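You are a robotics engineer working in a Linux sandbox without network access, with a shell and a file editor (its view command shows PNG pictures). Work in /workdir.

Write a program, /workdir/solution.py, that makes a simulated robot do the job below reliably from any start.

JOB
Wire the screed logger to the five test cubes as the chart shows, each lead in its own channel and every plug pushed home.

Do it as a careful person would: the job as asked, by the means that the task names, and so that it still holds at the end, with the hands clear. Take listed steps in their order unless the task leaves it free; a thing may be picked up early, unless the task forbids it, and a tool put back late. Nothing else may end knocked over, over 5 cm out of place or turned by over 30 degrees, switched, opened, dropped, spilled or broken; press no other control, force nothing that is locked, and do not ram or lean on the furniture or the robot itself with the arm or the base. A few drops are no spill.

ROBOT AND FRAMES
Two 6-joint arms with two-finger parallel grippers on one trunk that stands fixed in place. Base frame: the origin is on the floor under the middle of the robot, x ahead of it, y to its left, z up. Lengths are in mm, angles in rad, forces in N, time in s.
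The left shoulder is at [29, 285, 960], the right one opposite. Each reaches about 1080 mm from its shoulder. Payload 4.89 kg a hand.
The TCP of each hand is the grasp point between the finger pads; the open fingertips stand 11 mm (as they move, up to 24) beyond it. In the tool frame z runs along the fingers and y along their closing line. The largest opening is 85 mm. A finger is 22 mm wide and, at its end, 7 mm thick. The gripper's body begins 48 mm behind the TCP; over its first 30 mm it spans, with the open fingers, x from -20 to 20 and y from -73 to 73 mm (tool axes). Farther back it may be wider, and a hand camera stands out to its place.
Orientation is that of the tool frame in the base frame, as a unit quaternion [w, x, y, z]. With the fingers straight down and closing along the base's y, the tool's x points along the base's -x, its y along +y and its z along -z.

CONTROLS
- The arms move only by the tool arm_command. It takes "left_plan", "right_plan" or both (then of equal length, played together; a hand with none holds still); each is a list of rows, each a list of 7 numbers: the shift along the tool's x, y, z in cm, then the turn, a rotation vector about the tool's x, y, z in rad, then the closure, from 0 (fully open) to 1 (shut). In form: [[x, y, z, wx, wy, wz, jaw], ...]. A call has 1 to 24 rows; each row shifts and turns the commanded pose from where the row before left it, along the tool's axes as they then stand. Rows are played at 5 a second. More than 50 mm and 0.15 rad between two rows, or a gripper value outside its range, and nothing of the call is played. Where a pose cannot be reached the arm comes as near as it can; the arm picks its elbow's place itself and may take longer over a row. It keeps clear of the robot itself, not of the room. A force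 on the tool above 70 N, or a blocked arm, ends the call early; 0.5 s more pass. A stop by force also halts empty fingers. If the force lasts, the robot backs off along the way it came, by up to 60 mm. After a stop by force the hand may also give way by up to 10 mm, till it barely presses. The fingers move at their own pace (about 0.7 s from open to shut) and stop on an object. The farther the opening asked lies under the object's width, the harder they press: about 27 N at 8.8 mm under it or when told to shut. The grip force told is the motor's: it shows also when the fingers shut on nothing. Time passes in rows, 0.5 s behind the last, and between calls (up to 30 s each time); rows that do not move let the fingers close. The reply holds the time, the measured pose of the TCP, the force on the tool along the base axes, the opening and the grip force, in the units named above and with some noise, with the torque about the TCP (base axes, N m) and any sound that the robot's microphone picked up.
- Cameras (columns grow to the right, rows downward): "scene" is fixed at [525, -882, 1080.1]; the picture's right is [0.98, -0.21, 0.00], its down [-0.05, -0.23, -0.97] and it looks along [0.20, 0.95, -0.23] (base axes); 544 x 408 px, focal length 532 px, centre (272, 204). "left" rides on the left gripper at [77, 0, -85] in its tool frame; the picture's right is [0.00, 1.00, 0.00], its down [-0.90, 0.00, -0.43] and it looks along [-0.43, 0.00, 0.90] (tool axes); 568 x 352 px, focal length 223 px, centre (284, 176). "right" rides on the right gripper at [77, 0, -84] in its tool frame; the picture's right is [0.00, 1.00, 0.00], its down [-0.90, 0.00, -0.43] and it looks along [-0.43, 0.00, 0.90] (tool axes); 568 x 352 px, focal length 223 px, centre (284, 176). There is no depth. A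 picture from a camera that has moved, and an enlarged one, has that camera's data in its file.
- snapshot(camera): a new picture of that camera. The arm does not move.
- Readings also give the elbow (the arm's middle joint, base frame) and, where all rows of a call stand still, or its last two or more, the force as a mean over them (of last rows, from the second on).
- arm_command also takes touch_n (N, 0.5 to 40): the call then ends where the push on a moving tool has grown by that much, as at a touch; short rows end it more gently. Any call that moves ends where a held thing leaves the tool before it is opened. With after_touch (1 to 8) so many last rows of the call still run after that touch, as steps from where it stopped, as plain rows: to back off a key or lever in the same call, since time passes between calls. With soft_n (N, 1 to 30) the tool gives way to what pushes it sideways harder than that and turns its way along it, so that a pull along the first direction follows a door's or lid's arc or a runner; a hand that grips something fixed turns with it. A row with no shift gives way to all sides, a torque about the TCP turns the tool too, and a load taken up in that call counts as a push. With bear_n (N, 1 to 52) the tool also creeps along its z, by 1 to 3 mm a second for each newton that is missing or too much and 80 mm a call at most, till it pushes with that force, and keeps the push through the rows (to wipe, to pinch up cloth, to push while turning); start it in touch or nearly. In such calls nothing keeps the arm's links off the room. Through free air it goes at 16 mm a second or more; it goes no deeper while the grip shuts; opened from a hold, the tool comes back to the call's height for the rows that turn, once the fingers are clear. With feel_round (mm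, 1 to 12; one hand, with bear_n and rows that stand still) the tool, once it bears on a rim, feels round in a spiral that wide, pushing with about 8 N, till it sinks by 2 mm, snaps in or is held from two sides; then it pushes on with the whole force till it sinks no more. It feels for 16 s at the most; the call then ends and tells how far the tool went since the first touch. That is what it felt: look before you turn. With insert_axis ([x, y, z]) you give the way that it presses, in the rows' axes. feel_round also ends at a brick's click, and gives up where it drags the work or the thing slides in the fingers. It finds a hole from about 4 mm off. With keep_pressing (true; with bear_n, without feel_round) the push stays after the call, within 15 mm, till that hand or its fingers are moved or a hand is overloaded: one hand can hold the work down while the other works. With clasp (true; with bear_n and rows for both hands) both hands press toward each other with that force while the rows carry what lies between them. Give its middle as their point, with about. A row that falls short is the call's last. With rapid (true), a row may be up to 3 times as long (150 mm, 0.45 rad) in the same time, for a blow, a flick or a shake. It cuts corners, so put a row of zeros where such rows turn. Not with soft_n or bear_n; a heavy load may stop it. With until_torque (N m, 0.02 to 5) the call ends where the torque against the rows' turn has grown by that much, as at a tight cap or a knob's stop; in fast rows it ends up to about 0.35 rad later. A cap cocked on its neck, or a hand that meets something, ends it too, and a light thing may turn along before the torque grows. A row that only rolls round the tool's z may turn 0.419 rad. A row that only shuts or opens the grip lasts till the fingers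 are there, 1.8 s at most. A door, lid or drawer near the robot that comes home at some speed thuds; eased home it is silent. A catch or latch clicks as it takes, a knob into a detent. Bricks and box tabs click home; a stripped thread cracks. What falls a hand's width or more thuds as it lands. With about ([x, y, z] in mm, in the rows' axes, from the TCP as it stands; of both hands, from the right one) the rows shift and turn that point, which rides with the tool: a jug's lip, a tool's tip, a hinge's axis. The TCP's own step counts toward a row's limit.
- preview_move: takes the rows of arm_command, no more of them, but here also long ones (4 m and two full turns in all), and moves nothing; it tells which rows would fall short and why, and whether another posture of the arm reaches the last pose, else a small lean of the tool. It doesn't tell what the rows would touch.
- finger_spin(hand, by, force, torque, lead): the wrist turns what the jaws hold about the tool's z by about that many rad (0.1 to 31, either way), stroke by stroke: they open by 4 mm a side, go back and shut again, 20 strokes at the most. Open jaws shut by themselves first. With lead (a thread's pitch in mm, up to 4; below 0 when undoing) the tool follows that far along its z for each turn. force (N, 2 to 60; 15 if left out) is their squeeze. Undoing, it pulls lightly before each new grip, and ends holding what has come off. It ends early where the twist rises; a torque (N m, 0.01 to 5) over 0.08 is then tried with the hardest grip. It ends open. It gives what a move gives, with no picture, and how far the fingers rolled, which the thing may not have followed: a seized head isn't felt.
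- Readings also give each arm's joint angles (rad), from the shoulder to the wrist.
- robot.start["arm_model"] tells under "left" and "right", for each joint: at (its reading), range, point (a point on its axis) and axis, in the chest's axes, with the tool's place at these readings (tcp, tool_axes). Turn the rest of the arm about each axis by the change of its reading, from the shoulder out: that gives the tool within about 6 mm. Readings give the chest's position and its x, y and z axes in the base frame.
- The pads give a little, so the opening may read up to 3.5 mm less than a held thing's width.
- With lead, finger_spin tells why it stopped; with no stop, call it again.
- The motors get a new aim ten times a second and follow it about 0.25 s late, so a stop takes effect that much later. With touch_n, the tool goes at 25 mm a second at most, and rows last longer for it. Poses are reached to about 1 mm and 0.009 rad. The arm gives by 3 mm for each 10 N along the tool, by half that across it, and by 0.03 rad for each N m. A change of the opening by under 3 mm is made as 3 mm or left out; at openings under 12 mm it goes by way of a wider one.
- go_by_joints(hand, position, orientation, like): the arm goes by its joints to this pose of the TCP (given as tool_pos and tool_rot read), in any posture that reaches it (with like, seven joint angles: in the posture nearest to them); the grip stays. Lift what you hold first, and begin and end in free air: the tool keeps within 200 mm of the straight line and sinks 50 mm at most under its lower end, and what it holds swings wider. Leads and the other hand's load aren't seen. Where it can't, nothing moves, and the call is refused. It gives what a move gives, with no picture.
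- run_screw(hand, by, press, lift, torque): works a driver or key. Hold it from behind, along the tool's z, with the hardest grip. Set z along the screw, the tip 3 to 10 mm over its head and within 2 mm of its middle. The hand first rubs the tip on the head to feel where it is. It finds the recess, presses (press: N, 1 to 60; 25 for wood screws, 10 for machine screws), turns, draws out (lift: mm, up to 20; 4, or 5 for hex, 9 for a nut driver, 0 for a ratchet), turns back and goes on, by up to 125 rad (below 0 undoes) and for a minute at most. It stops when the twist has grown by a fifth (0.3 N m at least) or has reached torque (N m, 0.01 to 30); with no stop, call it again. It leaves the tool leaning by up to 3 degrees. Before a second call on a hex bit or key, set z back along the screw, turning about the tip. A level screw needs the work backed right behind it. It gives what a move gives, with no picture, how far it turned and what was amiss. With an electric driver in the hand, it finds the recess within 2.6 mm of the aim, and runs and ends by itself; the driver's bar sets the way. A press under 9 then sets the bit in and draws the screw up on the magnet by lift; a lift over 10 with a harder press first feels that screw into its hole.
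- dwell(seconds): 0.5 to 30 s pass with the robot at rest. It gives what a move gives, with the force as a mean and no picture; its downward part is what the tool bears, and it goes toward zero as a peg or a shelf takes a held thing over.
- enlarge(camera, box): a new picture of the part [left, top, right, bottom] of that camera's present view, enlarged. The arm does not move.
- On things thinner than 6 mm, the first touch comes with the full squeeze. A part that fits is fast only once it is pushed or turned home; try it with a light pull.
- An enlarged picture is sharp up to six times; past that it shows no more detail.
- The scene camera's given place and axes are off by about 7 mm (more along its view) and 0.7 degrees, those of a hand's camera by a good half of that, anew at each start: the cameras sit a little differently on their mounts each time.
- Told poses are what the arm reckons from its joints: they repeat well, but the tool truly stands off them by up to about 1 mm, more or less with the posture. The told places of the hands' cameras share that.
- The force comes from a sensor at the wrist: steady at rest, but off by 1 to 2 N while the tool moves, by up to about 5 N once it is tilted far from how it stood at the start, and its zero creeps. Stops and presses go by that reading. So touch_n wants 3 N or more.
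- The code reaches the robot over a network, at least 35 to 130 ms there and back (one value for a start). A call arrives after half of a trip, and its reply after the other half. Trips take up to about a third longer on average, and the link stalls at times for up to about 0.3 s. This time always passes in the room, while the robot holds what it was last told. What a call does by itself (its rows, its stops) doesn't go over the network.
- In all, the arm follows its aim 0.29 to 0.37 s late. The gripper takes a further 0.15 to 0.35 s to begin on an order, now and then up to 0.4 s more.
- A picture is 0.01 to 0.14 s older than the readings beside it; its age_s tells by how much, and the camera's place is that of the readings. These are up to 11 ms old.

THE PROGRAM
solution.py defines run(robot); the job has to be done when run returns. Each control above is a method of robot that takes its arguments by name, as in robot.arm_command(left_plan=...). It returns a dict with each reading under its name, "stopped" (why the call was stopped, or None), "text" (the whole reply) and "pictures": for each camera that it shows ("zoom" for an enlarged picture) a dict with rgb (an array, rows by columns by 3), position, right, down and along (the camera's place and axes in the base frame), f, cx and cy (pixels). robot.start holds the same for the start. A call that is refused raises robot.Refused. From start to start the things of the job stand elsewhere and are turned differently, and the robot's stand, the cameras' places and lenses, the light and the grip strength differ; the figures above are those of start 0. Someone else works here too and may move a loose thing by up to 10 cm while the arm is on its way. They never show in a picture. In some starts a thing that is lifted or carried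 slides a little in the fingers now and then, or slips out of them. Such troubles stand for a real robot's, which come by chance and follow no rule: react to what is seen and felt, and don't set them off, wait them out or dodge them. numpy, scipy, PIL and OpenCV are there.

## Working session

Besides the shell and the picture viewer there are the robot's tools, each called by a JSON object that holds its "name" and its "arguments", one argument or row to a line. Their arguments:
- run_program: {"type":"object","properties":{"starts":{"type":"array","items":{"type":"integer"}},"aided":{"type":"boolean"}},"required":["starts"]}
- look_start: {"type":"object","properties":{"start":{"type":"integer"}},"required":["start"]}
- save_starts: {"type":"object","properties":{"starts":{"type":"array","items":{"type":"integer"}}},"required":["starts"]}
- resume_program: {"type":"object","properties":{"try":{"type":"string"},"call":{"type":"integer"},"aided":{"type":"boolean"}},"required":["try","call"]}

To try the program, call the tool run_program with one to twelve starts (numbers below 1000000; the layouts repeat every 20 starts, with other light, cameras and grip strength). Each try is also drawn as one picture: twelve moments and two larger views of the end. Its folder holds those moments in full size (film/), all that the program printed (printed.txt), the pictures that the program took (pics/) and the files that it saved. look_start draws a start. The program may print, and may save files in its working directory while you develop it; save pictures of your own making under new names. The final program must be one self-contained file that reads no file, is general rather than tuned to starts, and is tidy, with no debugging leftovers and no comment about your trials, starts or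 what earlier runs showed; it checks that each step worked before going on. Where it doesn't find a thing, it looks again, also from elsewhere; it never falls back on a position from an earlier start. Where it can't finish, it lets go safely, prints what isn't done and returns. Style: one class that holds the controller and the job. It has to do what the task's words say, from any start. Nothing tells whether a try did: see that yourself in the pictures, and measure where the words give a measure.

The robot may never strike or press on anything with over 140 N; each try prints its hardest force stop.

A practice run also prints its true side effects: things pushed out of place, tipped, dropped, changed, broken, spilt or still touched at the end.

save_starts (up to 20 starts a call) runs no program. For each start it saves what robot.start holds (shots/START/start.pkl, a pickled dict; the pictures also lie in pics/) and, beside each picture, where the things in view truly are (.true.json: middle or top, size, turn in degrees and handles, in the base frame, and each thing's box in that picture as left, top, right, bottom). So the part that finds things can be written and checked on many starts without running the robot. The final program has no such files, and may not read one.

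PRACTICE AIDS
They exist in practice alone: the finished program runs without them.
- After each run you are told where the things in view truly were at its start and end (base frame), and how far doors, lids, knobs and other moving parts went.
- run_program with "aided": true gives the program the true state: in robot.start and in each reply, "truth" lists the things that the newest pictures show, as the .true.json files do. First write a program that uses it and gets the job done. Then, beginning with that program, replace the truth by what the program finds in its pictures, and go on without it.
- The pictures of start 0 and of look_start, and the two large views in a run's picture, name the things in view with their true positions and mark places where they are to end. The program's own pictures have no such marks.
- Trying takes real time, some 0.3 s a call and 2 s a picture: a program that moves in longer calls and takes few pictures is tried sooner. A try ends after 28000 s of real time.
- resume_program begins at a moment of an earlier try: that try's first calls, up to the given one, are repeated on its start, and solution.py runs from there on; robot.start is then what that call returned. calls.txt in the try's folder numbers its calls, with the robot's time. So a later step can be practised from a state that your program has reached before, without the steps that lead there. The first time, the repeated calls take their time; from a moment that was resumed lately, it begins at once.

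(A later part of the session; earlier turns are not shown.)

{"name": "run_program", "arguments": {
  "starts": [0,2,4,6,7,13,14,15,16,17,18,19],
  "aided": true
}}

```text
start 0: the program ran to its end; ended at 825 s after 455 calls; force stops 0; side effects: none; picture: runs/019_start0/film.png
truly, at the start (base frame, mm): red lead middle [640.0, 94.0, 744.0]; red plug middle [742.0, 112.0, 747.0], turned -93.0 degrees; red plug middle [734.0, 55.0, 747.0], turned -98.0 degrees; yellow lead middle [682.0, 192.0, 743.0]; yellow plug middle [760.0, 259.0, 747.0], turned -66.0 degrees; yellow plug middle [784.0, 205.0, 747.0], turned -67.0 degrees; blue lead middle [626.0, -318.0, 744.0]; blue plug middle [724.0, -285.0, 747.0], turned -87.0 degrees; blue plug middle [725.0, -345.0, 747.0], turned -89.0 degrees; green lead middle [679.0, -63.0, 743.0]; green plug middle [781.0, -50.0, 747.0], turned -99.0 degrees; green plug middle [771.0, -109.0, 747.0], turned -99.0 degrees; white lead middle [660.0, -231.0, 743.0]; white plug middle [749.0, -178.0, 747.0], turned -76.0 degrees; white plug middle [763.0, -236.0, 747.0], turned -76.0 degrees
truly, at the end (base frame, mm): red lead middle [736.0, 91.0, 756.0]; red plug middle [826.0, 202.0, 775.0], turned -90.0 degrees; red plug middle [826.0, -14.0, 775.0], turned -90.0 degrees; yellow lead middle [731.0, 40.0, 756.0]; yellow plug middle [826.0, 124.0, 775.0], turned -90.0 degrees; yellow plug middle [826.0, -52.0, 775.0], turned -90.0 degrees; blue lead middle [737.0, -202.0, 760.0]; blue plug middle [826.0, -91.0, 775.0], turned -89.0 degrees; blue plug middle [826.0, -318.0, 775.0], turned -90.0 degrees; green lead middle [731.0, -42.0, 755.0]; green plug middle [825.0, 46.0, 775.0], turned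 -90.0 degrees; green plug middle [826.0, -128.0, 775.0], turned -90.0 degrees; white lead middle [729.0, -196.0, 756.0]; white plug middle [825.0, -166.0, 775.0], turned -90.0 degrees; white plug middle [826.0, -226.0, 775.0], turned -90.0 degrees; dark stain pot middle [663.0, 515.0, 763.0], turned -90.0 degrees
[455 t825] END hhhhhhhhhh wL gR wR bL bR rR gL yR >rL yL rL

start 2: the program ran to its end; ended at 795 s after 444 calls; force stops 0; side effects: none; picture: runs/019_start2/film.png
truly, at the start (base frame, mm): red lead middle [678.0, 110.0, 743.0]; red plug middle [773.0, 150.0, 747.0], turned -84.0 degrees; red plug middle [779.0, 90.0, 747.0], turned -84.0 degrees; yellow lead middle [646.0, 315.0, 743.0]; yellow plug middle [745.0, 343.0, 747.0], turned -92.0 degrees; yellow plug middle [743.0, 283.0, 747.0], turned -92.0 degrees; blue lead middle [704.0, -321.0, 743.0]; blue plug middle [789.0, -264.0, 747.0], turned -73.0 degrees; blue plug middle [807.0, -321.0, 747.0], turned -73.0 degrees; green lead middle [690.0, -38.0, 743.0]; green plug middle [781.0, 9.0, 747.0], turned -80.0 degrees; green plug middle [792.0, -49.0, 747.0], turned -80.0 degrees; white lead middle [666.0, -123.0, 744.0]; white plug middle [767.0, -100.0, 747.0], turned -92.0 degrees; white plug middle [762.0, -160.0, 747.0], turned -95.0 degrees; mortar cube middle [873.0, -254.0, 775.0], turned -90.0 degrees
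truly, at the end (base frame, mm): red lead middle [736.0, 144.0, 754.0]; red plug middle [825.0, 251.0, 775.0], turned -89.0 degrees; red plug middle [825.0, 36.0, 775.0], turned -91.0 degrees; yellow lead middle [730.0, 84.0, 756.0]; yellow plug middle [825.0, 174.0, 775.0], turned -90.0 degrees; yellow plug middle [825.0, -2.0, 775.0], turned -90.0 degrees; blue lead middle [735.0, -144.0, 760.0]; blue plug middle [826.0, -41.0, 775.0], turned -89.0 degrees; blue plug middle [825.0, -254.0, 775.0], turned -90.0 degrees; green lead middle [731.0, 8.0, 755.0]; green plug middle [825.0, 96.0, 775.0], turned -90.0 degrees; green plug middle [826.0, -78.0, 775.0], turned -91.0 degrees; white lead middle [729.0, -146.0, 756.0]; white plug middle [825.0, -116.0, 775.0], turned -90.0 degrees; white plug middle [825.0, -176.0, 775.0], turned -90.0 degrees; dark stain pot middle [663.0, 565.0, 763.0], turned -90.0 degrees
[444 t794] END hhhhhhhhhh wR wL gR bL bR rL rR gL yR yL @12 yL

start 4: the program ran to its end; ended at 861 s after 453 calls; force stops 0; side effects: none; picture: runs/019_start4/film.png
truly, at the start (base frame, mm): red lead middle [683.0, 61.0, 743.0]; red plug middle [784.0, 77.0, 747.0], turned -98.0 degrees; red plug middle [776.0, 18.0, 747.0], turned -98.0 degrees; yellow lead middle [689.0, 239.0, 743.0]; yellow plug middle [791.0, 253.0, 747.0], turned -99.0 degrees; yellow plug middle [782.0, 194.0, 747.0], turned -99.0 degrees; blue lead middle [723.0, -420.0, 743.0]; blue plug middle [825.0, -406.0, 747.0], turned -100.0 degrees; blue plug middle [815.0, -465.0, 747.0], turned -99.0 degrees; green lead middle [732.0, -78.0, 743.0]; green plug middle [825.0, -34.0, 747.0], turned -82.0 degrees; green plug middle [833.0, -93.0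, 747.0], turned -82.0 degrees; white lead middle [679.0, -248.0, 743.0]; white plug middle [777.0, -217.0, 747.0], turned -89.0 degrees; white plug middle [778.0, -277.0, 747.0], turned -89.0 degrees
truly, at the end (base frame, mm): red lead middle [786.0, 43.0, 755.0]; red plug middle [875.0, 152.0, 775.0], turned -90.0 degrees; red plug middle [875.0, -63.0, 775.0], turned -91.0 degrees; yellow lead middle [781.0, -15.0, 756.0]; yellow plug middle [875.0, 74.0, 775.0], turned -90.0 degrees; yellow plug middle [875.0, -102.0, 775.0], turned -91.0 degrees; blue lead middle [787.0, -250.0, 760.0]; blue plug middle [876.0, -140.0, 775.0], turned -90.0 degrees; blue plug middle [876.0, -365.0, 775.0], turned -90.0 degrees; green lead middle [781.0, -91.0, 754.0]; green plug middle [875.0, -4.0, 775.0], turned -90.0 degrees; green plug middle [876.0, -178.0, 775.0], turned -91.0 degrees; white lead middle [779.0, -245.0, 755.0]; white plug middle [874.0, -216.0, 775.0], turned -90.0 degrees; white plug middle [876.0, -276.0, 775.0], turned -90.0 degrees; mortar cube middle [924.0, -365.0, 775.0], turned -90.0 degrees
[453 t861] END hhhhhhhhhh wL wR gR rR gL rL bL bR yR yL @12 yL

start 6: the program ran to its end; ended at 838 s after 455 calls; force stops 0; side effects: none; picture: runs/019_start6/film.png
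truly, at the start (base frame, mm): red lead middle [646.0, -27.0, 745.0]; red plug middle [714.0, 50.0, 747.0], turned -59.0 degrees; red plug middle [743.0, 1.0, 747.0], turned -57.0 degrees; yellow lead middle [633.0, 252.0, 743.0]; yellow plug middle [735.0, 242.0, 747.0], turned -112.0 degrees; yellow plug middle [712.0, 187.0, 747.0], turned -112.0 degrees; blue lead middle [624.0, -427.0, 742.0]; blue plug middle [703.0, -361.0, 747.0], turned -67.0 degrees; blue plug middle [726.0, -416.0, 747.0], turned -67.0 degrees; green lead middle [652.0, -72.0, 743.0]; green plug middle [753.0, -89.0, 747.0], turned -116.0 degrees; green plug middle [727.0, -143.0, 747.0], turned -117.0 degrees; white lead middle [663.0, -307.0, 743.0]; white plug middle [733.0, -235.0, 747.0], turned -57.0 degrees; white plug middle [766.0, -284.0, 747.0], turned -57.0 degrees; mortar cube middle [869.0, -359.0, 775.0], turned -92.0 degrees
truly, at the end (base frame, mm): red lead middle [737.0, 44.0, 754.0]; red plug middle [825.0, 152.0, 775.0], turned -89.0 degrees; red plug middle [825.0, -64.0, 775.0], turned -91.0 degrees; yellow lead middle [731.0, -15.0, 756.0]; yellow plug middle [825.0, 74.0, 775.0], turned -90.0 degrees; yellow plug middle [825.0, -102.0, 775.0], turned -90.0 degrees; blue lead middle [735.0, -246.0, 761.0]; blue plug middle [826.0, -140.0, 775.0], turned -89.0 degrees; blue plug middle [826.0, -358.0, 775.0], turned -90.0 degrees; green lead middle [731.0, -91.0, 755.0]; green plug middle [825.0, -4.0, 775.0], turned -90.0 degrees; green plug middle [826.0, -178.0, 775.0], turned -90.0 degrees; white lead middle [729.0, -237.0, 755.0]; white plug middle [826.0, -216.0, 775.0], turned -90.0 degrees; white plug middle [825.0, -276.0, 775.0], turned -90.0 degrees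; mortar cube middle [874.0, -358.0, 775.0], turned -90.0 degrees
[455 t838] END hhhhhhhhhh wL wR gR bL bR rL rR gL yR yL @12 yL

start 7: the program ran to its end; ended at 826 s after 449 calls; force stops 0; side effects: none; picture: runs/019_start7/film.png
truly, at the start (base frame, mm): red lead middle [738.0, 224.0, 743.0]; red plug middle [833.0, 261.0, 747.0], turned -86.0 degrees; red plug middle [838.0, 202.0, 747.0], turned -86.0 degrees; yellow lead middle [722.0, 416.0, 743.0]; yellow plug middle [824.0, 411.0, 747.0], turned -110.0 degrees; yellow plug middle [804.0, 355.0, 747.0], turned -110.0 degrees; blue lead middle [657.0, -264.0, 741.0]; blue plug middle [745.0, -212.0, 747.0], turned -76.0 degrees; blue plug middle [759.0, -269.0, 747.0], turned -76.0 degrees; green lead middle [683.0, 0.0, 743.0]; green plug middle [793.0, 36.0, 747.0], turned -82.0 degrees; green plug middle [772.0, -41.0, 747.0], turned -96.0 degrees; white lead middle [737.0, -125.0, 743.0]; white plug middle [837.0, -100.0, 747.0], turned -89.0 degrees; white plug middle [834.0, -160.0, 747.0], turned -95.0 degrees; mortar cube middle [923.0, -204.0, 775.0], turned -90.0 degrees
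truly, at the end (base frame, mm): red lead middle [787.0, 194.0, 757.0]; red plug middle [876.0, 301.0, 775.0], turned -90.0 degrees; red plug middle [875.0, 86.0, 775.0], turned -91.0 degrees; yellow lead middle [782.0, 132.0, 754.0]; yellow plug middle [875.0, 224.0, 775.0], turned -90.0 degrees; yellow plug middle [876.0, 48.0, 775.0], turned -90.0 degrees; blue lead middle [785.0, -95.0, 760.0]; blue plug middle [876.0, 9.0, 775.0], turned -89.0 degrees; blue plug middle [875.0, -204.0, 775.0], turned -90.0 degrees; green lead middle [781.0, 59.0, 754.0]; green plug middle [875.0, 145.0, 775.0], turned -90.0 degrees; green plug middle [875.0, -28.0, 775.0], turned -91.0 degrees; white lead middle [779.0, -95.0, 756.0]; white plug middle [876.0, -66.0, 775.0], turned -90.0 degrees; white plug middle [875.0, -126.0, 775.0], turned -90.0 degrees; dark stain pot middle [713.0, 615.0, 763.0], turned -90.0 degrees
[449 t826] END hhhhhhhhhh gR gL rR rL yR wL wR bL bR yL @-28 yL

start 13: the program ran to its end; ended at 926 s after 488 calls; force stops 0; side effects: none; picture: runs/019_start13/film.png
truly, at the start (base frame, mm): red lead middle [711.0, 202.0, 743.0]; red plug middle [811.0, 221.0, 747.0], turned -96.0 degrees; red plug middle [805.0, 161.0, 747.0], turned -96.0 degrees; yellow lead middle [700.0, 335.0, 743.0]; yellow plug middle [776.0, 404.0, 747.0], turned -65.0 degrees; yellow plug middle [801.0, 350.0, 747.0], turned -65.0 degrees; blue lead middle [723.0, -308.0, 743.0]; blue plug middle [804.0, -245.0, 747.0], turned -69.0 degrees; blue plug middle [825.0, -301.0, 747.0], turned -69.0 degrees; green lead middle [711.0, 42.0, 743.0]; green plug middle [810.0, 71.0, 747.0], turned -90.0 degrees; green plug middle [809.0, 11.0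, 747.0], turned -90.0 degrees; white lead middle [700.0, -103.0, 743.0]; white plug middle [784.0, -43.0, 747.0], turned -71.0 degrees; white plug middle [803.0, -100.0, 747.0], turned -71.0 degrees; mortar cube middle [912.0, -206.0, 775.0], turned -89.0 degrees
truly, at the end (base frame, mm): red lead middle [788.0, 197.0, 754.0]; red plug middle [876.0, 307.0, 775.0], turned -89.0 degrees; red plug middle [875.0, 86.0, 775.0], turned -91.0 degrees; yellow lead middle [781.0, 134.0, 756.0]; yellow plug middle [875.0, 224.0, 775.0], turned -90.0 degrees; yellow plug middle [876.0, 48.0, 775.0], turned -90.0 degrees; blue lead middle [785.0, -96.0, 760.0]; blue plug middle [875.0, 9.0, 775.0], turned -89.0 degrees; blue plug middle [876.0, -206.0, 775.0], turned -90.0 degrees; green lead middle [782.0, 58.0, 754.0]; green plug middle [875.0, 146.0, 775.0], turned -90.0 degrees; green plug middle [876.0, -28.0, 775.0], turned -91.0 degrees; white lead middle [778.0, -95.0, 756.0]; white plug middle [875.0, -66.0, 775.0], turned -90.0 degrees; white plug middle [875.0, -126.0, 775.0], turned -90.0 degrees
[488 t926] END hhhhhhhhhh wR wL gR bL bR rL >gL rR gL yR yL @19 yL

start 14: the program ran to its end; ended at 912 s after 504 calls; force stops 0; side effects: none; picture: runs/019_start14/film.png
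truly, at the start (base frame, mm): red lead middle [662.0, 138.0, 744.0]; red plug middle [753.0, 184.0, 747.0], turned -80.0 degrees; red plug middle [765.0, 124.0, 747.0], turned -82.0 degrees; yellow lead middle [588.0, 290.0, 738.0]; yellow plug middle [688.0, 310.0, 747.0], turned -95.0 degrees; yellow plug middle [683.0, 252.0, 747.0], turned -95.0 degrees; blue lead middle [607.0, -314.0, 741.0]; blue plug middle [692.0, -256.0, 747.0], turned -73.0 degrees; blue plug middle [710.0, -312.0, 747.0], turned -73.0 degrees; green lead middle [646.0, 19.0, 746.0]; green plug middle [744.0, 22.0, 747.0], turned -106.0 degrees; green plug middle [737.0, -34.0, 747.0], turned -104.0 degrees; white lead middle [673.0, -96.0, 743.0]; white plug middle [775.0, -78.0, 747.0], turned -98.0 degrees; white plug middle [766.0, -137.0, 747.0], turned -97.0 degrees; gypsum cube middle [863.0, 255.0, 775.0], turned -86.0 degrees
truly, at the end (base frame, mm): red lead middle [739.0, 143.0, 754.0]; red plug middle [826.0, 255.0, 775.0], turned -90.0 degrees; red plug middle [825.0, 36.0, 775.0], turned -91.0 degrees; yellow lead middle [731.0, 86.0, 757.0]; yellow plug middle [826.0, 174.0, 775.0], turned -90.0 degrees; yellow plug middle [826.0, -2.0, 775.0], turned -90.0 degrees; blue lead middle [735.0, -146.0, 760.0]; blue plug middle [826.0, -41.0, 775.0], turned -89.0 degrees; blue plug middle [825.0, -254.0, 775.0], turned -90.0 degrees; green lead middle [731.0, 7.0, 754.0]; green plug middle [825.0, 95.0, 775.0], turned -90.0 degrees; green plug middle [826.0, -78.0, 775.0], turned -91.0 degrees; white lead middle [728.0, -146.0, 756.0]; white plug middle [825.0, -116.0, 775.0], turned -90.0 degrees; white plug middle [825.0, -176.0, 775.0], turned -90.0 degrees; mortar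 cube middle [874.0, -254.0, 775.0], turned -90.0 degrees
[504 t912] END hhhhhhhhhh wR wL gR bL bR >rR gL rR !push it aside.! rR @-14 rR yR rL yL

start 15: the program ran to its end; ended at 813 s after 452 calls; force stops 0; side effects: none; picture: runs/019_start15/film.png
truly, at the start (base frame, mm): red lead middle [659.0, 75.0, 741.0]; red plug middle [749.0, 124.0, 747.0], turned -78.0 degrees; red plug middle [761.0, 67.0, 747.0], turned -78.0 degrees; yellow lead middle [711.0, 223.0, 743.0]; yellow plug middle [808.0, 257.0, 747.0], turned -87.0 degrees; yellow plug middle [811.0, 198.0, 747.0], turned -87.0 degrees; blue lead middle [689.0, -366.0, 743.0]; blue plug middle [760.0, -292.0, 747.0], turned -61.0 degrees; blue plug middle [789.0, -344.0, 747.0], turned -61.0 degrees; green lead middle [735.0, -75.0, 744.0]; green plug middle [813.0, -7.0, 747.0], turned -66.0 degrees; green plug middle [837.0, -62.0, 747.0], turned -65.0 degrees; white lead middle [738.0, -171.0, 744.0]; white plug middle [836.0, -138.0, 747.0], turned -87.0 degrees; white plug middle [837.0, -198.0, 747.0], turned -88.0 degrees; mortar cube middle [912.0, -310.0, 775.0], turned -91.0 degrees
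truly, at the end (base frame, mm): red lead middle [786.0, 92.0, 758.0]; red plug middle [876.0, 202.0, 775.0], turned -90.0 degrees; red plug middle [875.0, -14.0, 775.0], turned -90.0 degrees; yellow lead middle [781.0, 40.0, 756.0]; yellow plug middle [875.0, 124.0, 775.0], turned -90.0 degrees; yellow plug middle [876.0, -52.0, 775.0], turned -90.0 degrees; blue lead middle [786.0, -197.0, 762.0]; blue plug middle [876.0, -91.0, 775.0], turned -89.0 degrees; blue plug middle [876.0, -310.0, 775.0], turned -90.0 degrees; green lead middle [781.0, -48.0, 756.0]; green plug middle [875.0, 45.0, 775.0], turned -89.0 degrees; green plug middle [876.0, -128.0, 775.0], turned -91.0 degrees; white lead middle [780.0, -189.0, 757.0]; white plug middle [875.0, -166.0, 775.0], turned -90.0 degrees; white plug middle [875.0, -226.0, 775.0], turned -90.0 degrees; dark stain pot middle [713.0, 515.0, 763.0], turned -90.0 degrees
[452 t813] END hhhhhhhhhh wR wL gR gL rR bL bR >rL yR yL rL

start 16: the program ran to its end; ended at 827 s after 458 calls; force stops 0; side effects: none; picture: runs/019_start16/film.png
truly, at the start (base frame, mm): red lead middle [734.0, 211.0, 744.0]; red plug middle [812.0, 278.0, 747.0], turned -67.0 degrees; red plug middle [836.0, 223.0, 747.0], turned -67.0 degrees; yellow lead middle [611.0, 398.0, 729.0]; yellow plug middle [711.0, 406.0, 747.0], turned -102.0 degrees; yellow plug middle [699.0, 346.0, 747.0], turned -102.0 degrees; blue lead middle [655.0, -179.0, 741.0]; blue plug middle [748.0, -134.0, 747.0], turned -81.0 degrees; blue plug middle [757.0, -192.0, 747.0], turned -81.0 degrees; green lead middle [701.0, 162.0, 743.0]; green plug middle [804.0, 149.0, 747.0], turned -113.0 degrees; green plug middle [779.0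, 95.0, 747.0], turned -114.0 degrees; white lead middle [740.0, -83.0, 743.0]; white plug middle [819.0, -18.0, 747.0], turned -67.0 degrees; white plug middle [843.0, -73.0, 747.0], turned -67.0 degrees; gypsum cube middle [919.0, 359.0, 775.0], turned -86.0 degrees
truly, at the end (base frame, mm): red lead middle [788.0, 246.0, 756.0]; red plug middle [876.0, 359.0, 775.0], turned -90.0 degrees; red plug middle [876.0, 136.0, 775.0], turned -91.0 degrees; yellow lead middle [781.0, 186.0, 756.0]; yellow plug middle [875.0, 274.0, 775.0], turned -90.0 degrees; yellow plug middle [876.0, 98.0, 775.0], turned -90.0 degrees; blue lead middle [784.0, -46.0, 759.0]; blue plug middle [875.0, 59.0, 775.0], turned -89.0 degrees; blue plug middle [875.0, -154.0, 775.0], turned -91.0 degrees; green lead middle [782.0, 107.0, 754.0]; green plug middle [875.0, 196.0, 775.0], turned -90.0 degrees; green plug middle [876.0, 22.0, 775.0], turned -90.0 degrees; white lead middle [779.0, -47.0, 755.0]; white plug middle [875.0, -16.0, 775.0], turned -90.0 degrees; white plug middle [876.0, -76.0, 775.0], turned -90.0 degrees; dark stain pot middle [713.0, 665.0, 763.0], turned -90.0 degrees
[458 t827] END hhhhhhhhhh wL gR wR bR bL rR >gL gL yR rL yL

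start 17: the program ran to its end; ended at 1209 s after 620 calls; force stops 0; side effects: none; picture: runs/019_start17/film.png
truly, at the start (base frame, mm): red lead middle [603.0, 62.0, 741.0]; red plug middle [711.0, 56.0, 747.0], turned -109.0 degrees; red plug middle [681.0, 1.0, 747.0], turned -113.0 degrees; yellow lead middle [691.0, 82.0, 744.0]; yellow plug middle [784.0, 130.0, 747.0], turned -77.0 degrees; yellow plug middle [792.0, 72.0, 747.0], turned -80.0 degrees; blue lead middle [587.0, -379.0, 738.0]; blue plug middle [684.0, -350.0, 747.0], turned -90.0 degrees; blue plug middle [684.0, -408.0, 747.0], turned -90.0 degrees; green lead middle [675.0, -66.0, 743.0]; green plug middle [777.0, -35.0, 747.0], turned -94.0 degrees; green plug middle [773.0, -95.0, 747.0], turned -94.0 degrees; white lead middle [667.0, -231.0, 743.0]; white plug middle [770.0, -225.0, 747.0], turned -103.0 degrees; white plug middle [756.0, -283.0, 747.0], turned -103.0 degrees; mortar cube middle [865.0, -361.0, 775.0], turned -100.0 degrees
truly, at the end (base frame, mm): red lead middle [769.0, 62.0, 766.0]; red plug middle [826.0, 159.0, 775.0], turned -89.0 degrees; red plug middle [826.0, -64.0, 775.0], turned -91.0 degrees; yellow lead middle [760.0, 20.0, 764.0]; yellow plug middle [825.0, 74.0, 775.0], turned -90.0 degrees; yellow plug middle [825.0, -102.0, 775.0], turned -90.0 degrees; blue lead middle [736.0, -249.0, 759.0]; blue plug middle [825.0, -141.0, 775.0], turned -89.0 degrees; blue plug middle [826.0, -361.0, 775.0], turned -90.0 degrees; green lead middle [730.0, -99.0, 756.0]; green plug middle [825.0, -5.0, 775.0], turned -89.0 degrees; green plug middle [826.0, -178.0, 775.0], turned -91.0 degrees; white lead middle [729.0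, -247.0, 755.0]; white plug middle [826.0, -216.0, 775.0], turned -90.0 degrees; white plug middle [825.0, -277.0, 775.0], turned -90.0 degrees; mortar cube middle [874.0, -361.0, 775.0], turned -90.0 degrees
[621 t1209] END hhhhhhhhhh wR wL bL bR gR gL rR @-28 rR >rL yR >rL @19 !the way down.! >rL !lead is caught.! yL rL !be made out.! rL @31 !push it aside.! rL @-20 rL @4 !the plug alone.! rL

start 18: the program ran to its end; ended at 825 s after 442 calls; force stops 0; side effects: none; picture: runs/019_start18/film.png
truly, at the start (base frame, mm): red lead middle [685.0, 185.0, 743.0]; red plug middle [787.0, 196.0, 747.0], turned -101.0 degrees; red plug middle [776.0, 137.0, 747.0], turned -101.0 degrees; yellow lead middle [644.0, 246.0, 739.0]; yellow plug middle [727.0, 305.0, 747.0], turned -72.0 degrees; yellow plug middle [746.0, 250.0, 747.0], turned -71.0 degrees; blue lead middle [707.0, -350.0, 743.0]; blue plug middle [798.0, -302.0, 747.0], turned -79.0 degrees; blue plug middle [809.0, -361.0, 747.0], turned -79.0 degrees; green lead middle [714.0, 6.0, 743.0]; green plug middle [810.0, 42.0, 747.0], turned -86.0 degrees; green plug middle [814.0, -18.0, 747.0], turned -86.0 degrees; white lead middle [702.0, -152.0, 743.0]; white plug middle [801.0, -123.0, 747.0], turned -91.0 degrees; white plug middle [800.0, -183.0, 747.0], turned -91.0 degrees; gypsum cube middle [917.0, 263.0, 775.0], turned -76.0 degrees
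truly, at the end (base frame, mm): red lead middle [789.0, 141.0, 757.0]; red plug middle [876.0, 262.0, 775.0], turned -89.0 degrees; red plug middle [875.0, 36.0, 775.0], turned -91.0 degrees; yellow lead middle [785.0, 96.0, 757.0]; yellow plug middle [875.0, 173.0, 775.0], turned -90.0 degrees; yellow plug middle [875.0, -2.0, 775.0], turned -91.0 degrees; blue lead middle [786.0, -147.0, 760.0]; blue plug middle [876.0, -41.0, 775.0], turned -90.0 degrees; blue plug middle [876.0, -259.0, 775.0], turned -90.0 degrees; green lead middle [781.0, 8.0, 754.0]; green plug middle [875.0, 95.0, 775.0], turned -90.0 degrees; green plug middle [875.0, -78.0, 775.0], turned -91.0 degrees; white lead middle [779.0, -146.0, 756.0]; white plug middle [875.0, -116.0, 775.0], turned -90.0 degrees; white plug middle [875.0, -176.0, 775.0], turned -90.0 degrees
[442 t825] END hhhhhhhhhh wR wL gR gL rR bL bR yR rL yL

start 19: the program ran to its end; ended at 870 s after 502 calls; force stops 0; side effects: none; picture: runs/019_start19/film.png
truly, at the start (base frame, mm): red lead middle [658.0, 91.0, 744.0]; red plug middle [753.0, 131.0, 747.0], turned -84.0 degrees; red plug middle [759.0, 71.0, 747.0], turned -84.0 degrees; yellow lead middle [683.0, 186.0, 743.0]; yellow plug middle [760.0, 254.0, 747.0], turned -65.0 degrees; yellow plug middle [785.0, 200.0, 747.0], turned -65.0 degrees; blue lead middle [629.0, -213.0, 742.0]; blue plug middle [731.0, -229.0, 747.0], turned -116.0 degrees; blue plug middle [704.0, -283.0, 747.0], turned -116.0 degrees; green lead middle [678.0, 16.0, 744.0]; green plug middle [780.0, 20.0, 747.0], turned -104.0 degrees; green plug middle [767.0, -37.0, 747.0], turned -105.0 degrees; white lead middle [617.0, -171.0, 743.0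]; white plug middle [700.0, -104.0, 747.0], turned -69.0 degrees; white plug middle [715.0, -161.0, 747.0], turned -67.0 degrees; gypsum cube middle [873.0, 252.0, 775.0], turned -90.0 degrees
truly, at the end (base frame, mm): red lead middle [739.0, 136.0, 752.0]; red plug middle [825.0, 251.0, 775.0], turned -88.0 degrees; red plug middle [826.0, 36.0, 775.0], turned -90.0 degrees; yellow lead middle [730.0, 94.0, 757.0]; yellow plug middle [825.0, 174.0, 775.0], turned -90.0 degrees; yellow plug middle [825.0, -2.0, 775.0], turned -91.0 degrees; blue lead middle [734.0, -145.0, 761.0]; blue plug middle [826.0, -40.0, 775.0], turned -89.0 degrees; blue plug middle [825.0, -254.0, 775.0], turned -90.0 degrees; green lead middle [731.0, 7.0, 754.0]; green plug middle [825.0, 96.0, 775.0], turned -89.0 degrees; green plug middle [826.0, -78.0, 775.0], turned -91.0 degrees; white lead middle [729.0, -147.0, 756.0]; white plug middle [825.0, -116.0, 775.0], turned -90.0 degrees; white plug middle [825.0, -176.0, 775.0], turned -90.0 degrees; mortar cube middle [874.0, -254.0, 775.0], turned -90.0 degrees
[502 t870] END hhhhhhhhhh >bL wR wL gR bL bR gL >rR !be made out.! >rR @31 !push it aside.! yR rL yL !the way down.! rR yL
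```

```bash
cd /workdir && wc -l src/*.py && cat src/a_geo.py && cat dev/build.sh
```

```text
  160 src/a_geo.py
  232 src/b_sock.py
  171 src/c_plug.py
   62 src/d_cord.py
  692 src/e_job.py
 1317 total
"""Wire the screed logger to the five test cubes as the chart shows.

The hand cameras are calibrated on the sockets, the chart is matched to the cube labels, and
then one plug after another is found, gripped from above, lined up by sight and pushed home.
Lengths are in mm and angles in rad; a plug's place is the middle of its barrel.
"""
import itertools
from types import SimpleNamespace

import cv2
import numpy as np
from scipy.optimize import least_squares, linear_sum_assignment
from scipy.spatial.transform import Rotation

UP = np.array([0.0, 0.0, 1.0])
SIDE = {"left": 1, "right": -1}
COLOURS = ("red", "yellow", "blue", "green", "white")

# The gripper.
WIDEST, NOTHING_HELD = 85.0, 1.2
FINGER_REACH, FINGER_HALF_WIDTH, FINGER_THICKNESS = 24.0, 11.0, 7.0
CAMERA_PLACE = np.array([77.0, 0.0, -85.0])

# A plug: its outline as (place along the axis, radius), with the pin at the positive end.
BARREL = ((-15.0, 6.0), (-14.0, 6.9), (14.4, 6.9), (15.0, 6.3))
BOOT = ((-25.0, 2.55), (-15.0, 4.15))
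PLUG_RADIUS, BARREL_END, PIN_END = 7.0, 15.0, 29.0

# The sockets and what carries them.
SOCKET_HEIGHT, CHANNEL_PITCH, BENCH_DEPTH = 35.0, 38.0, 220.0
RIM_RADIUS, RIM_HEIGHT, DISC_RADIUS, COLLAR_RADIUS = 2.6, 0.6, 9.0, 15.0

# How the work is done. Heights are over the bench.
TRAVEL_HEIGHT, CARRY_HEIGHT = 135.0, 62.0
GRIP_TILTS = (0.24, 0.36, 0.48)
BARREL_GRIP = SimpleNamespace(station=-4.0, aside=0.0, width=2 * PLUG_RADIUS, opening=21.0, firm=True)
# Places along a plug where it can be gripped, each with the radius there and a handicap.
# Only the first two are firm enough to push it home; the others serve to move it into the open.
GRIP_STATIONS = ((-4, 7, 0.0), (-8, 7, 0.02), (-14, 7, 0.15), (-20, 7, 0.17), (4, 7, 0.15), (12, 7, 0.17),
                 (19, 7, 0.2), (-28, 4.2, 0.17), (-34, 3, 0.25), (31, 2, 0.25))
TUG = 4.5  # a cord that is pulled harder than this drags its cube or the logger along
FEEL_DROP = 5.5
PUSH_GIVE = 0.2  # how far the arm yields to each newton
LEAST_SPREAD = 52.0  # nearer together than this, the ends of a lead get in each other's way
MOST_ROUNDS = 45
# Tool poses for calibration: back from, outward of and up from the sockets; yaw, tilt and roll.
CALIBRATION_VIEWS = ((120, 0, 125, 0.0, 0.26, 0.0), (120, -60, 125, 0.6, 0.26, 0.0), (160, 100, 125, -0.6, 0.35, 0.0),
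                     (180, 0, 105, 0.0, 0.78, 0.0), (120, 0, 175, 0.0, 0.35, 0.6), (120, 0, 175, 0.0, 0.35, -0.6),
                     (95, 0, 125, 0.0, 0.0, 0.0))


# ---------------------------------------------------------------- geometry

def unit(v):
    return v / np.linalg.norm(v, axis=-1, keepdims=True)


def wrap(angle):
    return (angle + np.pi) % (2 * np.pi) - np.pi


def span(low, high, step):
    return np.arange(low, high + step / 2, step)


def frame(yaw, pitch=0.0):
    """Axes (ahead, left, up) of a thing that is turned by yaw and has its nose up by pitch."""
    yaw, pitch = np.broadcast_arrays(yaw, pitch)
    cy, sy, cp, sp = np.cos(yaw), np.sin(yaw), np.cos(pitch), np.sin(pitch)
    columns = (cy * cp, sy * cp, sp), (-sy, cy, 0 * cy), (-cy * sp, -sy * sp, cp)
    return np.stack([np.stack(column, -1) for column in columns], -1)


def heading(axis):
    """The yaw and pitch of a direction."""
    return np.arctan2(axis[1], axis[0]), np.arctan2(axis[2], np.hypot(axis[0], axis[1]))


def hand_axes(yaw, tilt, roll=0.0):
    """Tool axes with the fingers down, leaning ahead by tilt, and the camera behind them."""
    return frame(yaw, tilt) @ np.diag([-1.0, 1.0, -1.0]) @ frame(roll)


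def face_grid(centre, yaw, across, up):
    """Points of an upright face, laid out as one who stands before it sees them."""
    return centre - across[None, :, None] * frame(yaw)[:, 1] + up[:, None, None] * UP


def lattice(*ranges):
    return np.stack(np.meshgrid(*ranges, indexing="ij"), -1).reshape(-1, len(ranges))


def mount(view, error):
    """Correct the told place and axes of a view by its camera's mounting error."""
    view.place = view.told_place + view.told_axes @ error[:3]
    view.axes = view.told_axes @ Rotation.from_rotvec(error[3:]).as_matrix()


def project(view, points):
    local = (points - view.place) @ view.axes
    return view.centre + view.f * local[..., :2] / np.maximum(local[..., 2:], 1e-3)


def ray(view, pixels):
    flat = (np.asarray(pixels, float) - view.centre) / view.f
    return unit(np.concatenate([flat, np.ones_like(flat[..., :1])], -1) @ view.axes.T)


def at_height(view, pixels, z):
    direction = ray(view, pixels)
    return view.place + direction * (z - view.place[2]) / np.minimum(direction[..., 2:], -1e-3)


def in_picture(view, pixels, margin=1):
    size = np.array(view.rgb.shape[1::-1])
    return np.all((pixels >= margin) & (pixels <= size - 1 - margin), axis=-1)


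def pick(image, pixels):
    """Values of an image between its pixels; zero outside it."""
    count = pixels.size // 2
    maps = np.resize(pixels.astype(np.float32), (count // 512 + 1, 512, 2))
    values = cv2.remap(image, maps, None, cv2.INTER_LINEAR)
    return values.reshape(-1, *image.shape[2:])[:count].reshape(pixels.shape[:-1] + image.shape[2:])


def pixel_size(view, point):
    return np.linalg.norm(point - view.place) / view.f


def cross_rays(sights, prior=None, spread=None):
    """The point nearest to the rays from views through points, drawn toward a prior."""
    matrix, vector = np.zeros((3, 3)), np.zeros(3)
    for view, point in sights:
        direction = unit(point - view.place)
        weight = (np.eye(3) - np.outer(direction, direction)) / 0.15 ** 2
        matrix, vector = matrix + weight, vector + weight @ view.place
    if prior is not None:
        weight = np.diag(1 / np.square(spread))
        matrix, vector = matrix + weight, vector + weight @ prior
    return np.linalg.solve(matrix, vector)


def peak(values, index):
    """The place of a maximum between the samples."""
    if not 0 < index < len(values) - 1:
        return float(index)
    before, top, after = values[index - 1:index + 2]
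    return index + 0.5 * (before - after) / min(before - 2 * top + after, -1e-9)


def local_maxima(image, size, floor):
    rows, columns = np.nonzero((image == cv2.dilate(image, np.ones((size, size)))) & (image > floor))
    return np.stack([columns, rows], 1)[np.argsort(-image[rows, columns])]


def blur(image, sigma):
    return cv2.GaussianBlur(image, (0, 0), sigma)


#!/bin/bash
# build.sh [final|quiet|verbose] [RUN CALL [yank]]
cd /workdir
python - "$@" <<'P'
import sys,glob,re,json
parts=[open(f).read().strip('\n') for f in sorted(glob.glob('src/[a-z]_*.py'))]
s='\n\n\n'.join(parts)+'\n'; state=None
if len(sys.argv)>2:
    log=open(f'runs/{sys.argv[2]}/log.txt').read(); n=int(sys.argv[3])
    nums=lambda t:[float(x) for x in re.findall(r'-?\d+\.?\d*',t)]
    m=list(re.finditer(r'cal face (\S+) bench (\S+) y0 (\S+)',log))[-1]
    state=dict(face=float(m[1]),bench=float(m[2]),y0=float(m[3]),cubes=[nums(x) for x in re.findall(r'\] cube (\[.*?\])',log[m.end():])][:5],
      errors={h:json.loads(re.findall(rf'look \d+ {h} (\[.*\])',log)[-1]) for h in('left','right')},
      state=[st for c,st in re.findall(r'\[(\d+) t\d+\] state (\w+)',log) if int(c)<=n][-1],yank=int(sys.argv[4]) if len(sys.argv)>4 else 0)
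    print(state)
if sys.argv[1]!='final': s+=f"\nVERBOSE = {sys.argv[1]=='verbose'}\nSTATE = {state!r}\n"+open('dev/wrap.py').read()
compile(s,'solution.py','exec'); open('solution.py','w').write(s); print(len(s.splitlines()),'lines')
P
```

```bash
cd /workdir && cat src/b_sock.py
```

```text
# ---------------------------------------------------------------- sockets

def match_socket(view, guess, yaw, kind, search, step=0.5):
    """Find a socket's "collar", "disc" or "rim", or all five "channels", on the face through
    guess. Gives the point and the score of the match."""
    if not in_picture(view, project(view, guess), 6):
        return guess, 0.0
    half = {"collar": 19.0, "disc": 13.0, "rim": 5.0, "channels": 13.0}[kind]
    offsets = np.arange(-2, 3) * CHANNEL_PITCH if kind == "channels" else np.zeros(1)
    wide, high = np.broadcast_to(search, 2)
    half_wide = half + offsets[-1]
    grid = face_grid(guess, yaw, span(-half_wide - wide, half_wide + wide, step),
                     -span(-half - high, half + high, step))
    red, green, blue = np.moveaxis(pick(view.rgb, project(view, grid)), -1, 0)
    across, up = np.meshgrid(span(-half_wide, half_wide, step), span(-half, half, step))
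    radius = np.min([np.hypot(across - offset, up) for offset in offsets], axis=0)
    soft = max(step, pixel_size(view, guess))

    def disc(size):
        return 0.5 - 0.5 * np.tanh((radius - size) / soft)

    if kind == "collar":
        image, template = red - (green + blue) / 2, disc(COLLAR_RADIUS) - disc(DISC_RADIUS)
    elif kind == "rim":
        grey = np.minimum(np.minimum(red, green), blue)
        image = cv2.morphologyEx(grey, cv2.MORPH_TOPHAT, np.ones((round(1.6 / step),) * 2))
        template = disc(RIM_RADIUS + 0.35) - disc(RIM_RADIUS - 0.35)
    else:
        image, template = green - 0.6 * red, -disc(DISC_RADIUS)
    scores = cv2.matchTemplate(image, template.astype(np.float32), cv2.TM_CCOEFF_NORMED)
    row, column = np.unravel_index(scores.argmax(), scores.shape)
    if not (0 < row < scores.shape[0] - 1 and 0 < column < scores.shape[1] - 1):
        return guess, 0.0
    across, up = peak(scores[row], column) * step - wide, high - peak(scores[:, column], row) * step
    return guess - across * frame(yaw)[:, 1] + up * UP, float(scores[row, column])


def find_collars(view):
    """Rough places of the cubes' orange collars in a view; their size gives the distance."""
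    red, green, blue = np.moveaxis(view.rgb, -1, 0)
    orange = blur((red - green - 2 * np.maximum(0, blue - green)) / (red + 30), 3)
    found = []
    for pixel in local_maxima(orange, 13, 0.08)[:40]:
        direction = ray(view, pixel)
        if direction[0] < 0.2 or any(np.linalg.norm(project(view, p) - pixel) < 12 for p in found):
            continue
        point, score = max((match_socket(view, view.place + direction * distance, 0.0, "collar", 12, 1.0)
                            for distance in np.geomspace(180, 800, 30)), key=lambda match: match[1])
        if score > 0.85 and all(np.linalg.norm(project(view, p) - project(view, point)) > 6 for p in found):
            found.append(point)
    return found


def pair_collars(first, second):
    """Places of the collars that two views show, from left to right."""
    ones, others = find_collars(first), find_collars(second)
    if not ones or not others:
        return []
    gaps = np.linalg.norm((np.array(ones)[:, None] - np.array(others)) * [0.5, 1, 0.5], axis=-1)
    pairs = [(i, j) for i, j in zip(*linear_sum_assignment(np.minimum(gaps, 50))) if gaps[i, j] < 50]
    if not pairs:
        return []
    places = [cross_rays([(first, ones[i]), (second, others[j])]) for i, j in pairs]
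    height = np.median(places, axis=0)[2]
    for view, points, paired in zip((first, second), (ones, others), zip(*pairs)):
        places += [at_height(view, project(view, point), height) for i, point in enumerate(points)
                   if i not in paired and abs(point[2] - height) < 45]
    return sorted((p for p in places if abs(p[2] - height) < 15), key=lambda p: -p[1])


def face_yaw(view, socket):
    """The turn of a cube's face: that at which its edges and its label lie level."""
    yaws = np.radians(span(-40, 40, 0.5))
    sharpness = []
    for yaw in yaws:
        grid = face_grid(socket, yaw, span(-31, 31, 0.5), span(-40, 40, 0.25))
        profile = pick(view.rgb, project(view, grid)).mean(axis=(1, 2))
        sharpness.append(np.sum(np.diff(profile) ** 2))
    return yaws[0] + peak(sharpness, int(np.argmax(sharpness))) * (yaws[1] - yaws[0])


def lettering(view, socket, yaw, margin=0):
    """The logger's face over its middle socket, as seen from straight before it; a pixel is a millimetre."""
    grid = face_grid(socket, yaw, span(-90 - margin, 90 + margin, 1), -span(-45 - margin, -11 + margin, 1))
    return pick(view.rgb, project(view, grid)).mean(axis=-1)


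def find_lettering(view, pattern, socket):
    """Where the middle socket is now and how the logger is turned, with the score of the match."""
    for search in (100, 20, 4):
        matches = []
        for yaw in span(-0.5, 0.5, 0.01 if search < 10 else 0.05):
            scores = cv2.matchTemplate(lettering(view, socket, yaw, search), pattern, cv2.TM_CCOEFF_NORMED)
            row, column = np.unravel_index(scores.argmax(), scores.shape)
            across, down = peak(scores[row], column) - search, peak(scores[:, column], row) - search
            matches.append((scores[row, column], yaw, across, down))
        score, yaw, across, down = max(matches)
        middle = socket - across * frame(yaw)[:, 1] + (28 - down) * UP
        socket = at_height(view, project(view, middle), socket[2] + 28) - 28 * UP
    return socket, yaw, score


def adjust_cameras(sights, points):
    """Fit both cameras' mounting errors and the points to sights (view, point's index, pixel)."""
    hands = np.array([list(SIDE).index(view.hand) for view, _, _ in sights])
    indices = np.array([index for _, index, _ in sights])
    places = np.array([view.told_place for view, _, _ in sights])
    axes = np.array([view.told_axes for view, _, _ in sights])
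    bearings = np.array([(pixel - view.centre) / view.f for view, _, pixel in sights])
    spread = np.r_[np.tile([3.5, 3.5, 3.5, 0.006, 0.006, 0.006], 2), np.full(points.size, 30.0)]
    start = np.r_[np.zeros(12), points.ravel()]

    def residuals(x):
        errors, fitted = x[:12].reshape(2, 6), x[12:].reshape(-1, 3)
        local = np.einsum("nij,ni->nj", axes, fitted[indices] - places) - errors[hands, :3]
        local = Rotation.from_rotvec(-errors[hands, 3:]).apply(local)
        return np.r_[(local[:, :2] / local[:, 2:] - bearings).ravel() / 0.001, (x - start) / spread]

    fit = least_squares(residuals, start, loss="soft_l1", x_scale=spread)
    return dict(zip(SIDE, fit.x[:12].reshape(2, 6))), fit.x[12:].reshape(-1, 3), np.median(np.abs(fit.fun))


# ---------------------------------------------------------------- chart and labels

def tint(rgb, colour):
    """How strongly the pixels have one of the four hues, from 0 to 1."""
    red, green, blue = np.moveaxis(rgb, -1, 0)
    excess = {"red": (red - np.maximum(green, blue) - np.abs(green - blue)) / 0.4,
              "yellow": (np.minimum(red, green) - blue - np.abs(red - np.clip(red, green, 1.2 * green))) / 0.35,
              "blue": (blue - np.maximum(red, green)) / 0.32,
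              "green": (green - np.maximum(red, blue)) / 0.3}[colour]
    return np.clip(excess / (rgb.max(axis=-1) + 15), 0, 1)


def balanced(view):
    """The picture without its colour cast, taking the most common colour for grey."""
    pixels = view.rgb[::3, ::3].reshape(-1, 3)
    top, bottom = pixels.max(axis=1), pixels.min(axis=1)
    greys = pixels[(top > 60) & (top < 250) & (top - bottom < 0.25 * top)]
    if len(greys) < 200:
        return view.rgb
    cast = np.median(greys / greys.mean(axis=1, keepdims=True), axis=0)
    return (view.rgb / cast).astype(np.float32)


def chart_bars(view):
    """The two ends of each coloured bar of the chart, as pixels: the reader's left one first."""
    rgb, choices = balanced(view), []
    for colour in COLOURS[:4]:
        count, labels, stats, _ = cv2.connectedComponentsWithStats((tint(rgb, colour) > 0.5).astype(np.uint8))
        bars = []
        for label in np.argsort(-stats[1:, cv2.CC_STAT_AREA])[:6] + 1:
            pixels = np.argwhere(labels == label)[:, ::-1].astype(float)
            if len(pixels) < 30:
                continue
            spreads, directions = np.linalg.eigh(np.cov(pixels.T))
            if spreads[1] > 25 * spreads[0]:
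                half = directions[:, 1] * np.sqrt(3 * spreads[1])
                ends = [pixels.mean(axis=0) - half, pixels.mean(axis=0) + half]
                bars.append(sorted(ends, key=lambda end: -ray(view, end)[1]))
        choices.append(bars)

    def disorder(bars):
        bars = np.array(bars)
        along = bars[:, 1] - bars[:, 0]
        length = np.linalg.norm(along, axis=1).mean()
        return (along.std(axis=0).sum() + (bars.mean(axis=1) @ unit(along[0])).std()) / length

    best = min(itertools.product(*choices), key=disorder, default=None)
    return dict(zip(COLOURS, np.array(best))) if best and disorder(best) < 0.3 else None


def word_shape(grey, least):
    """The dark lettering in a crop, scaled to a fixed box, and its width over its height."""
    paper = cv2.morphologyEx(grey, cv2.MORPH_CLOSE, np.ones((len(grey) // 2,) * 2))
    ink = 1 - grey / np.maximum(paper, 1)
    _, labels, stats, _ = cv2.connectedComponentsWithStats((ink > 0.5 * np.percentile(ink, 98)).astype(np.uint8))
    left, top, width, height = stats[1:, :4].T
    letters = (height > least) & (top > 0) & (top + height < len(grey))
    letters &= (left > 0) & (left + width < grey.shape[1])
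    if not letters.any():
        return None
    letters &= np.abs(height - np.median(height[letters])) < 0.3 * height.clip(max=np.median(height[letters]))
    if not letters.any():
        return None
    box = ink[top[letters].min():(top + height)[letters].max(), left[letters].min():(left + width)[letters].max()]
    shape = blur(cv2.resize(box, (120, 20), interpolation=cv2.INTER_AREA), 1.0)
    return unit((shape - shape.mean()).ravel()), box.shape[1] / box.shape[0]


def read_chart(view):
    """The chart's rows from the top down, each as a colour and the shape of its cube's name."""
    bars = chart_bars(view)
    if bars is None:
        return None
    order = sorted(bars, key=lambda colour: -ray(view, bars[colour].mean(axis=0))[2])
    ends = np.array([bars[colour] for colour in order]).reshape(-1, 2)
    length, pitch, best = 240, 64, None
    for gap in range(5):
        flat = np.array([(x, (row + 1) * pitch) for row in range(5) if row != gap for x in (0, length)], float)
        warp = cv2.findHomography(flat, ends)[0]
        misfit = np.abs(cv2.perspectiveTransform(flat[None], warp)[0] - ends).max()
        if misfit > 0.03 * np.linalg.norm(ends[1] - ends[0]):
            continue
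        sheet = cv2.warpPerspective(view.rgb.mean(axis=-1), warp, (int(2.15 * length), 6 * pitch),
                                    flags=cv2.INTER_LINEAR | cv2.WARP_INVERSE_MAP)
        middle = (gap + 1) * pitch
        profile = np.percentile(sheet[middle - 16:middle + 17, 10:length - 10], 75, axis=1)
        outline = profile[13:20].min() - max(profile[:13].min(), profile[20:].min())
        if best is None or outline > best[0]:
            best = outline, gap, sheet
    if best is None:
        return None
    _, gap, sheet = best
    order.insert(gap, "white")
    words = [word_shape(sheet[row * pitch + 24:row * pitch + 94, length + 6:], 12) for row in range(5)]
    return list(zip(order, words)) if all(words) else None


def read_label(view, socket, yaw):
    grid = face_grid(socket, yaw, span(-33, 33, 0.25), -span(-32, -17, 0.25))
    return word_shape(pick(view.rgb, project(view, grid)).mean(axis=-1), 14)


def match_words(names, labels):
    """Which label goes with each name, or None where that is in doubt."""
    scores = np.array([[name[0] @ label[0] for label in labels] for name in names])
    totals = sorted((scores[range(5), order].sum(), order) for order in itertools.permutations(range(5)))
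    order = totals[-1][1]
    return order if totals[-1][0] - totals[-2][0] > 0.2 and np.sort(scores[range(5), order])[1] > 0.5 else None
```

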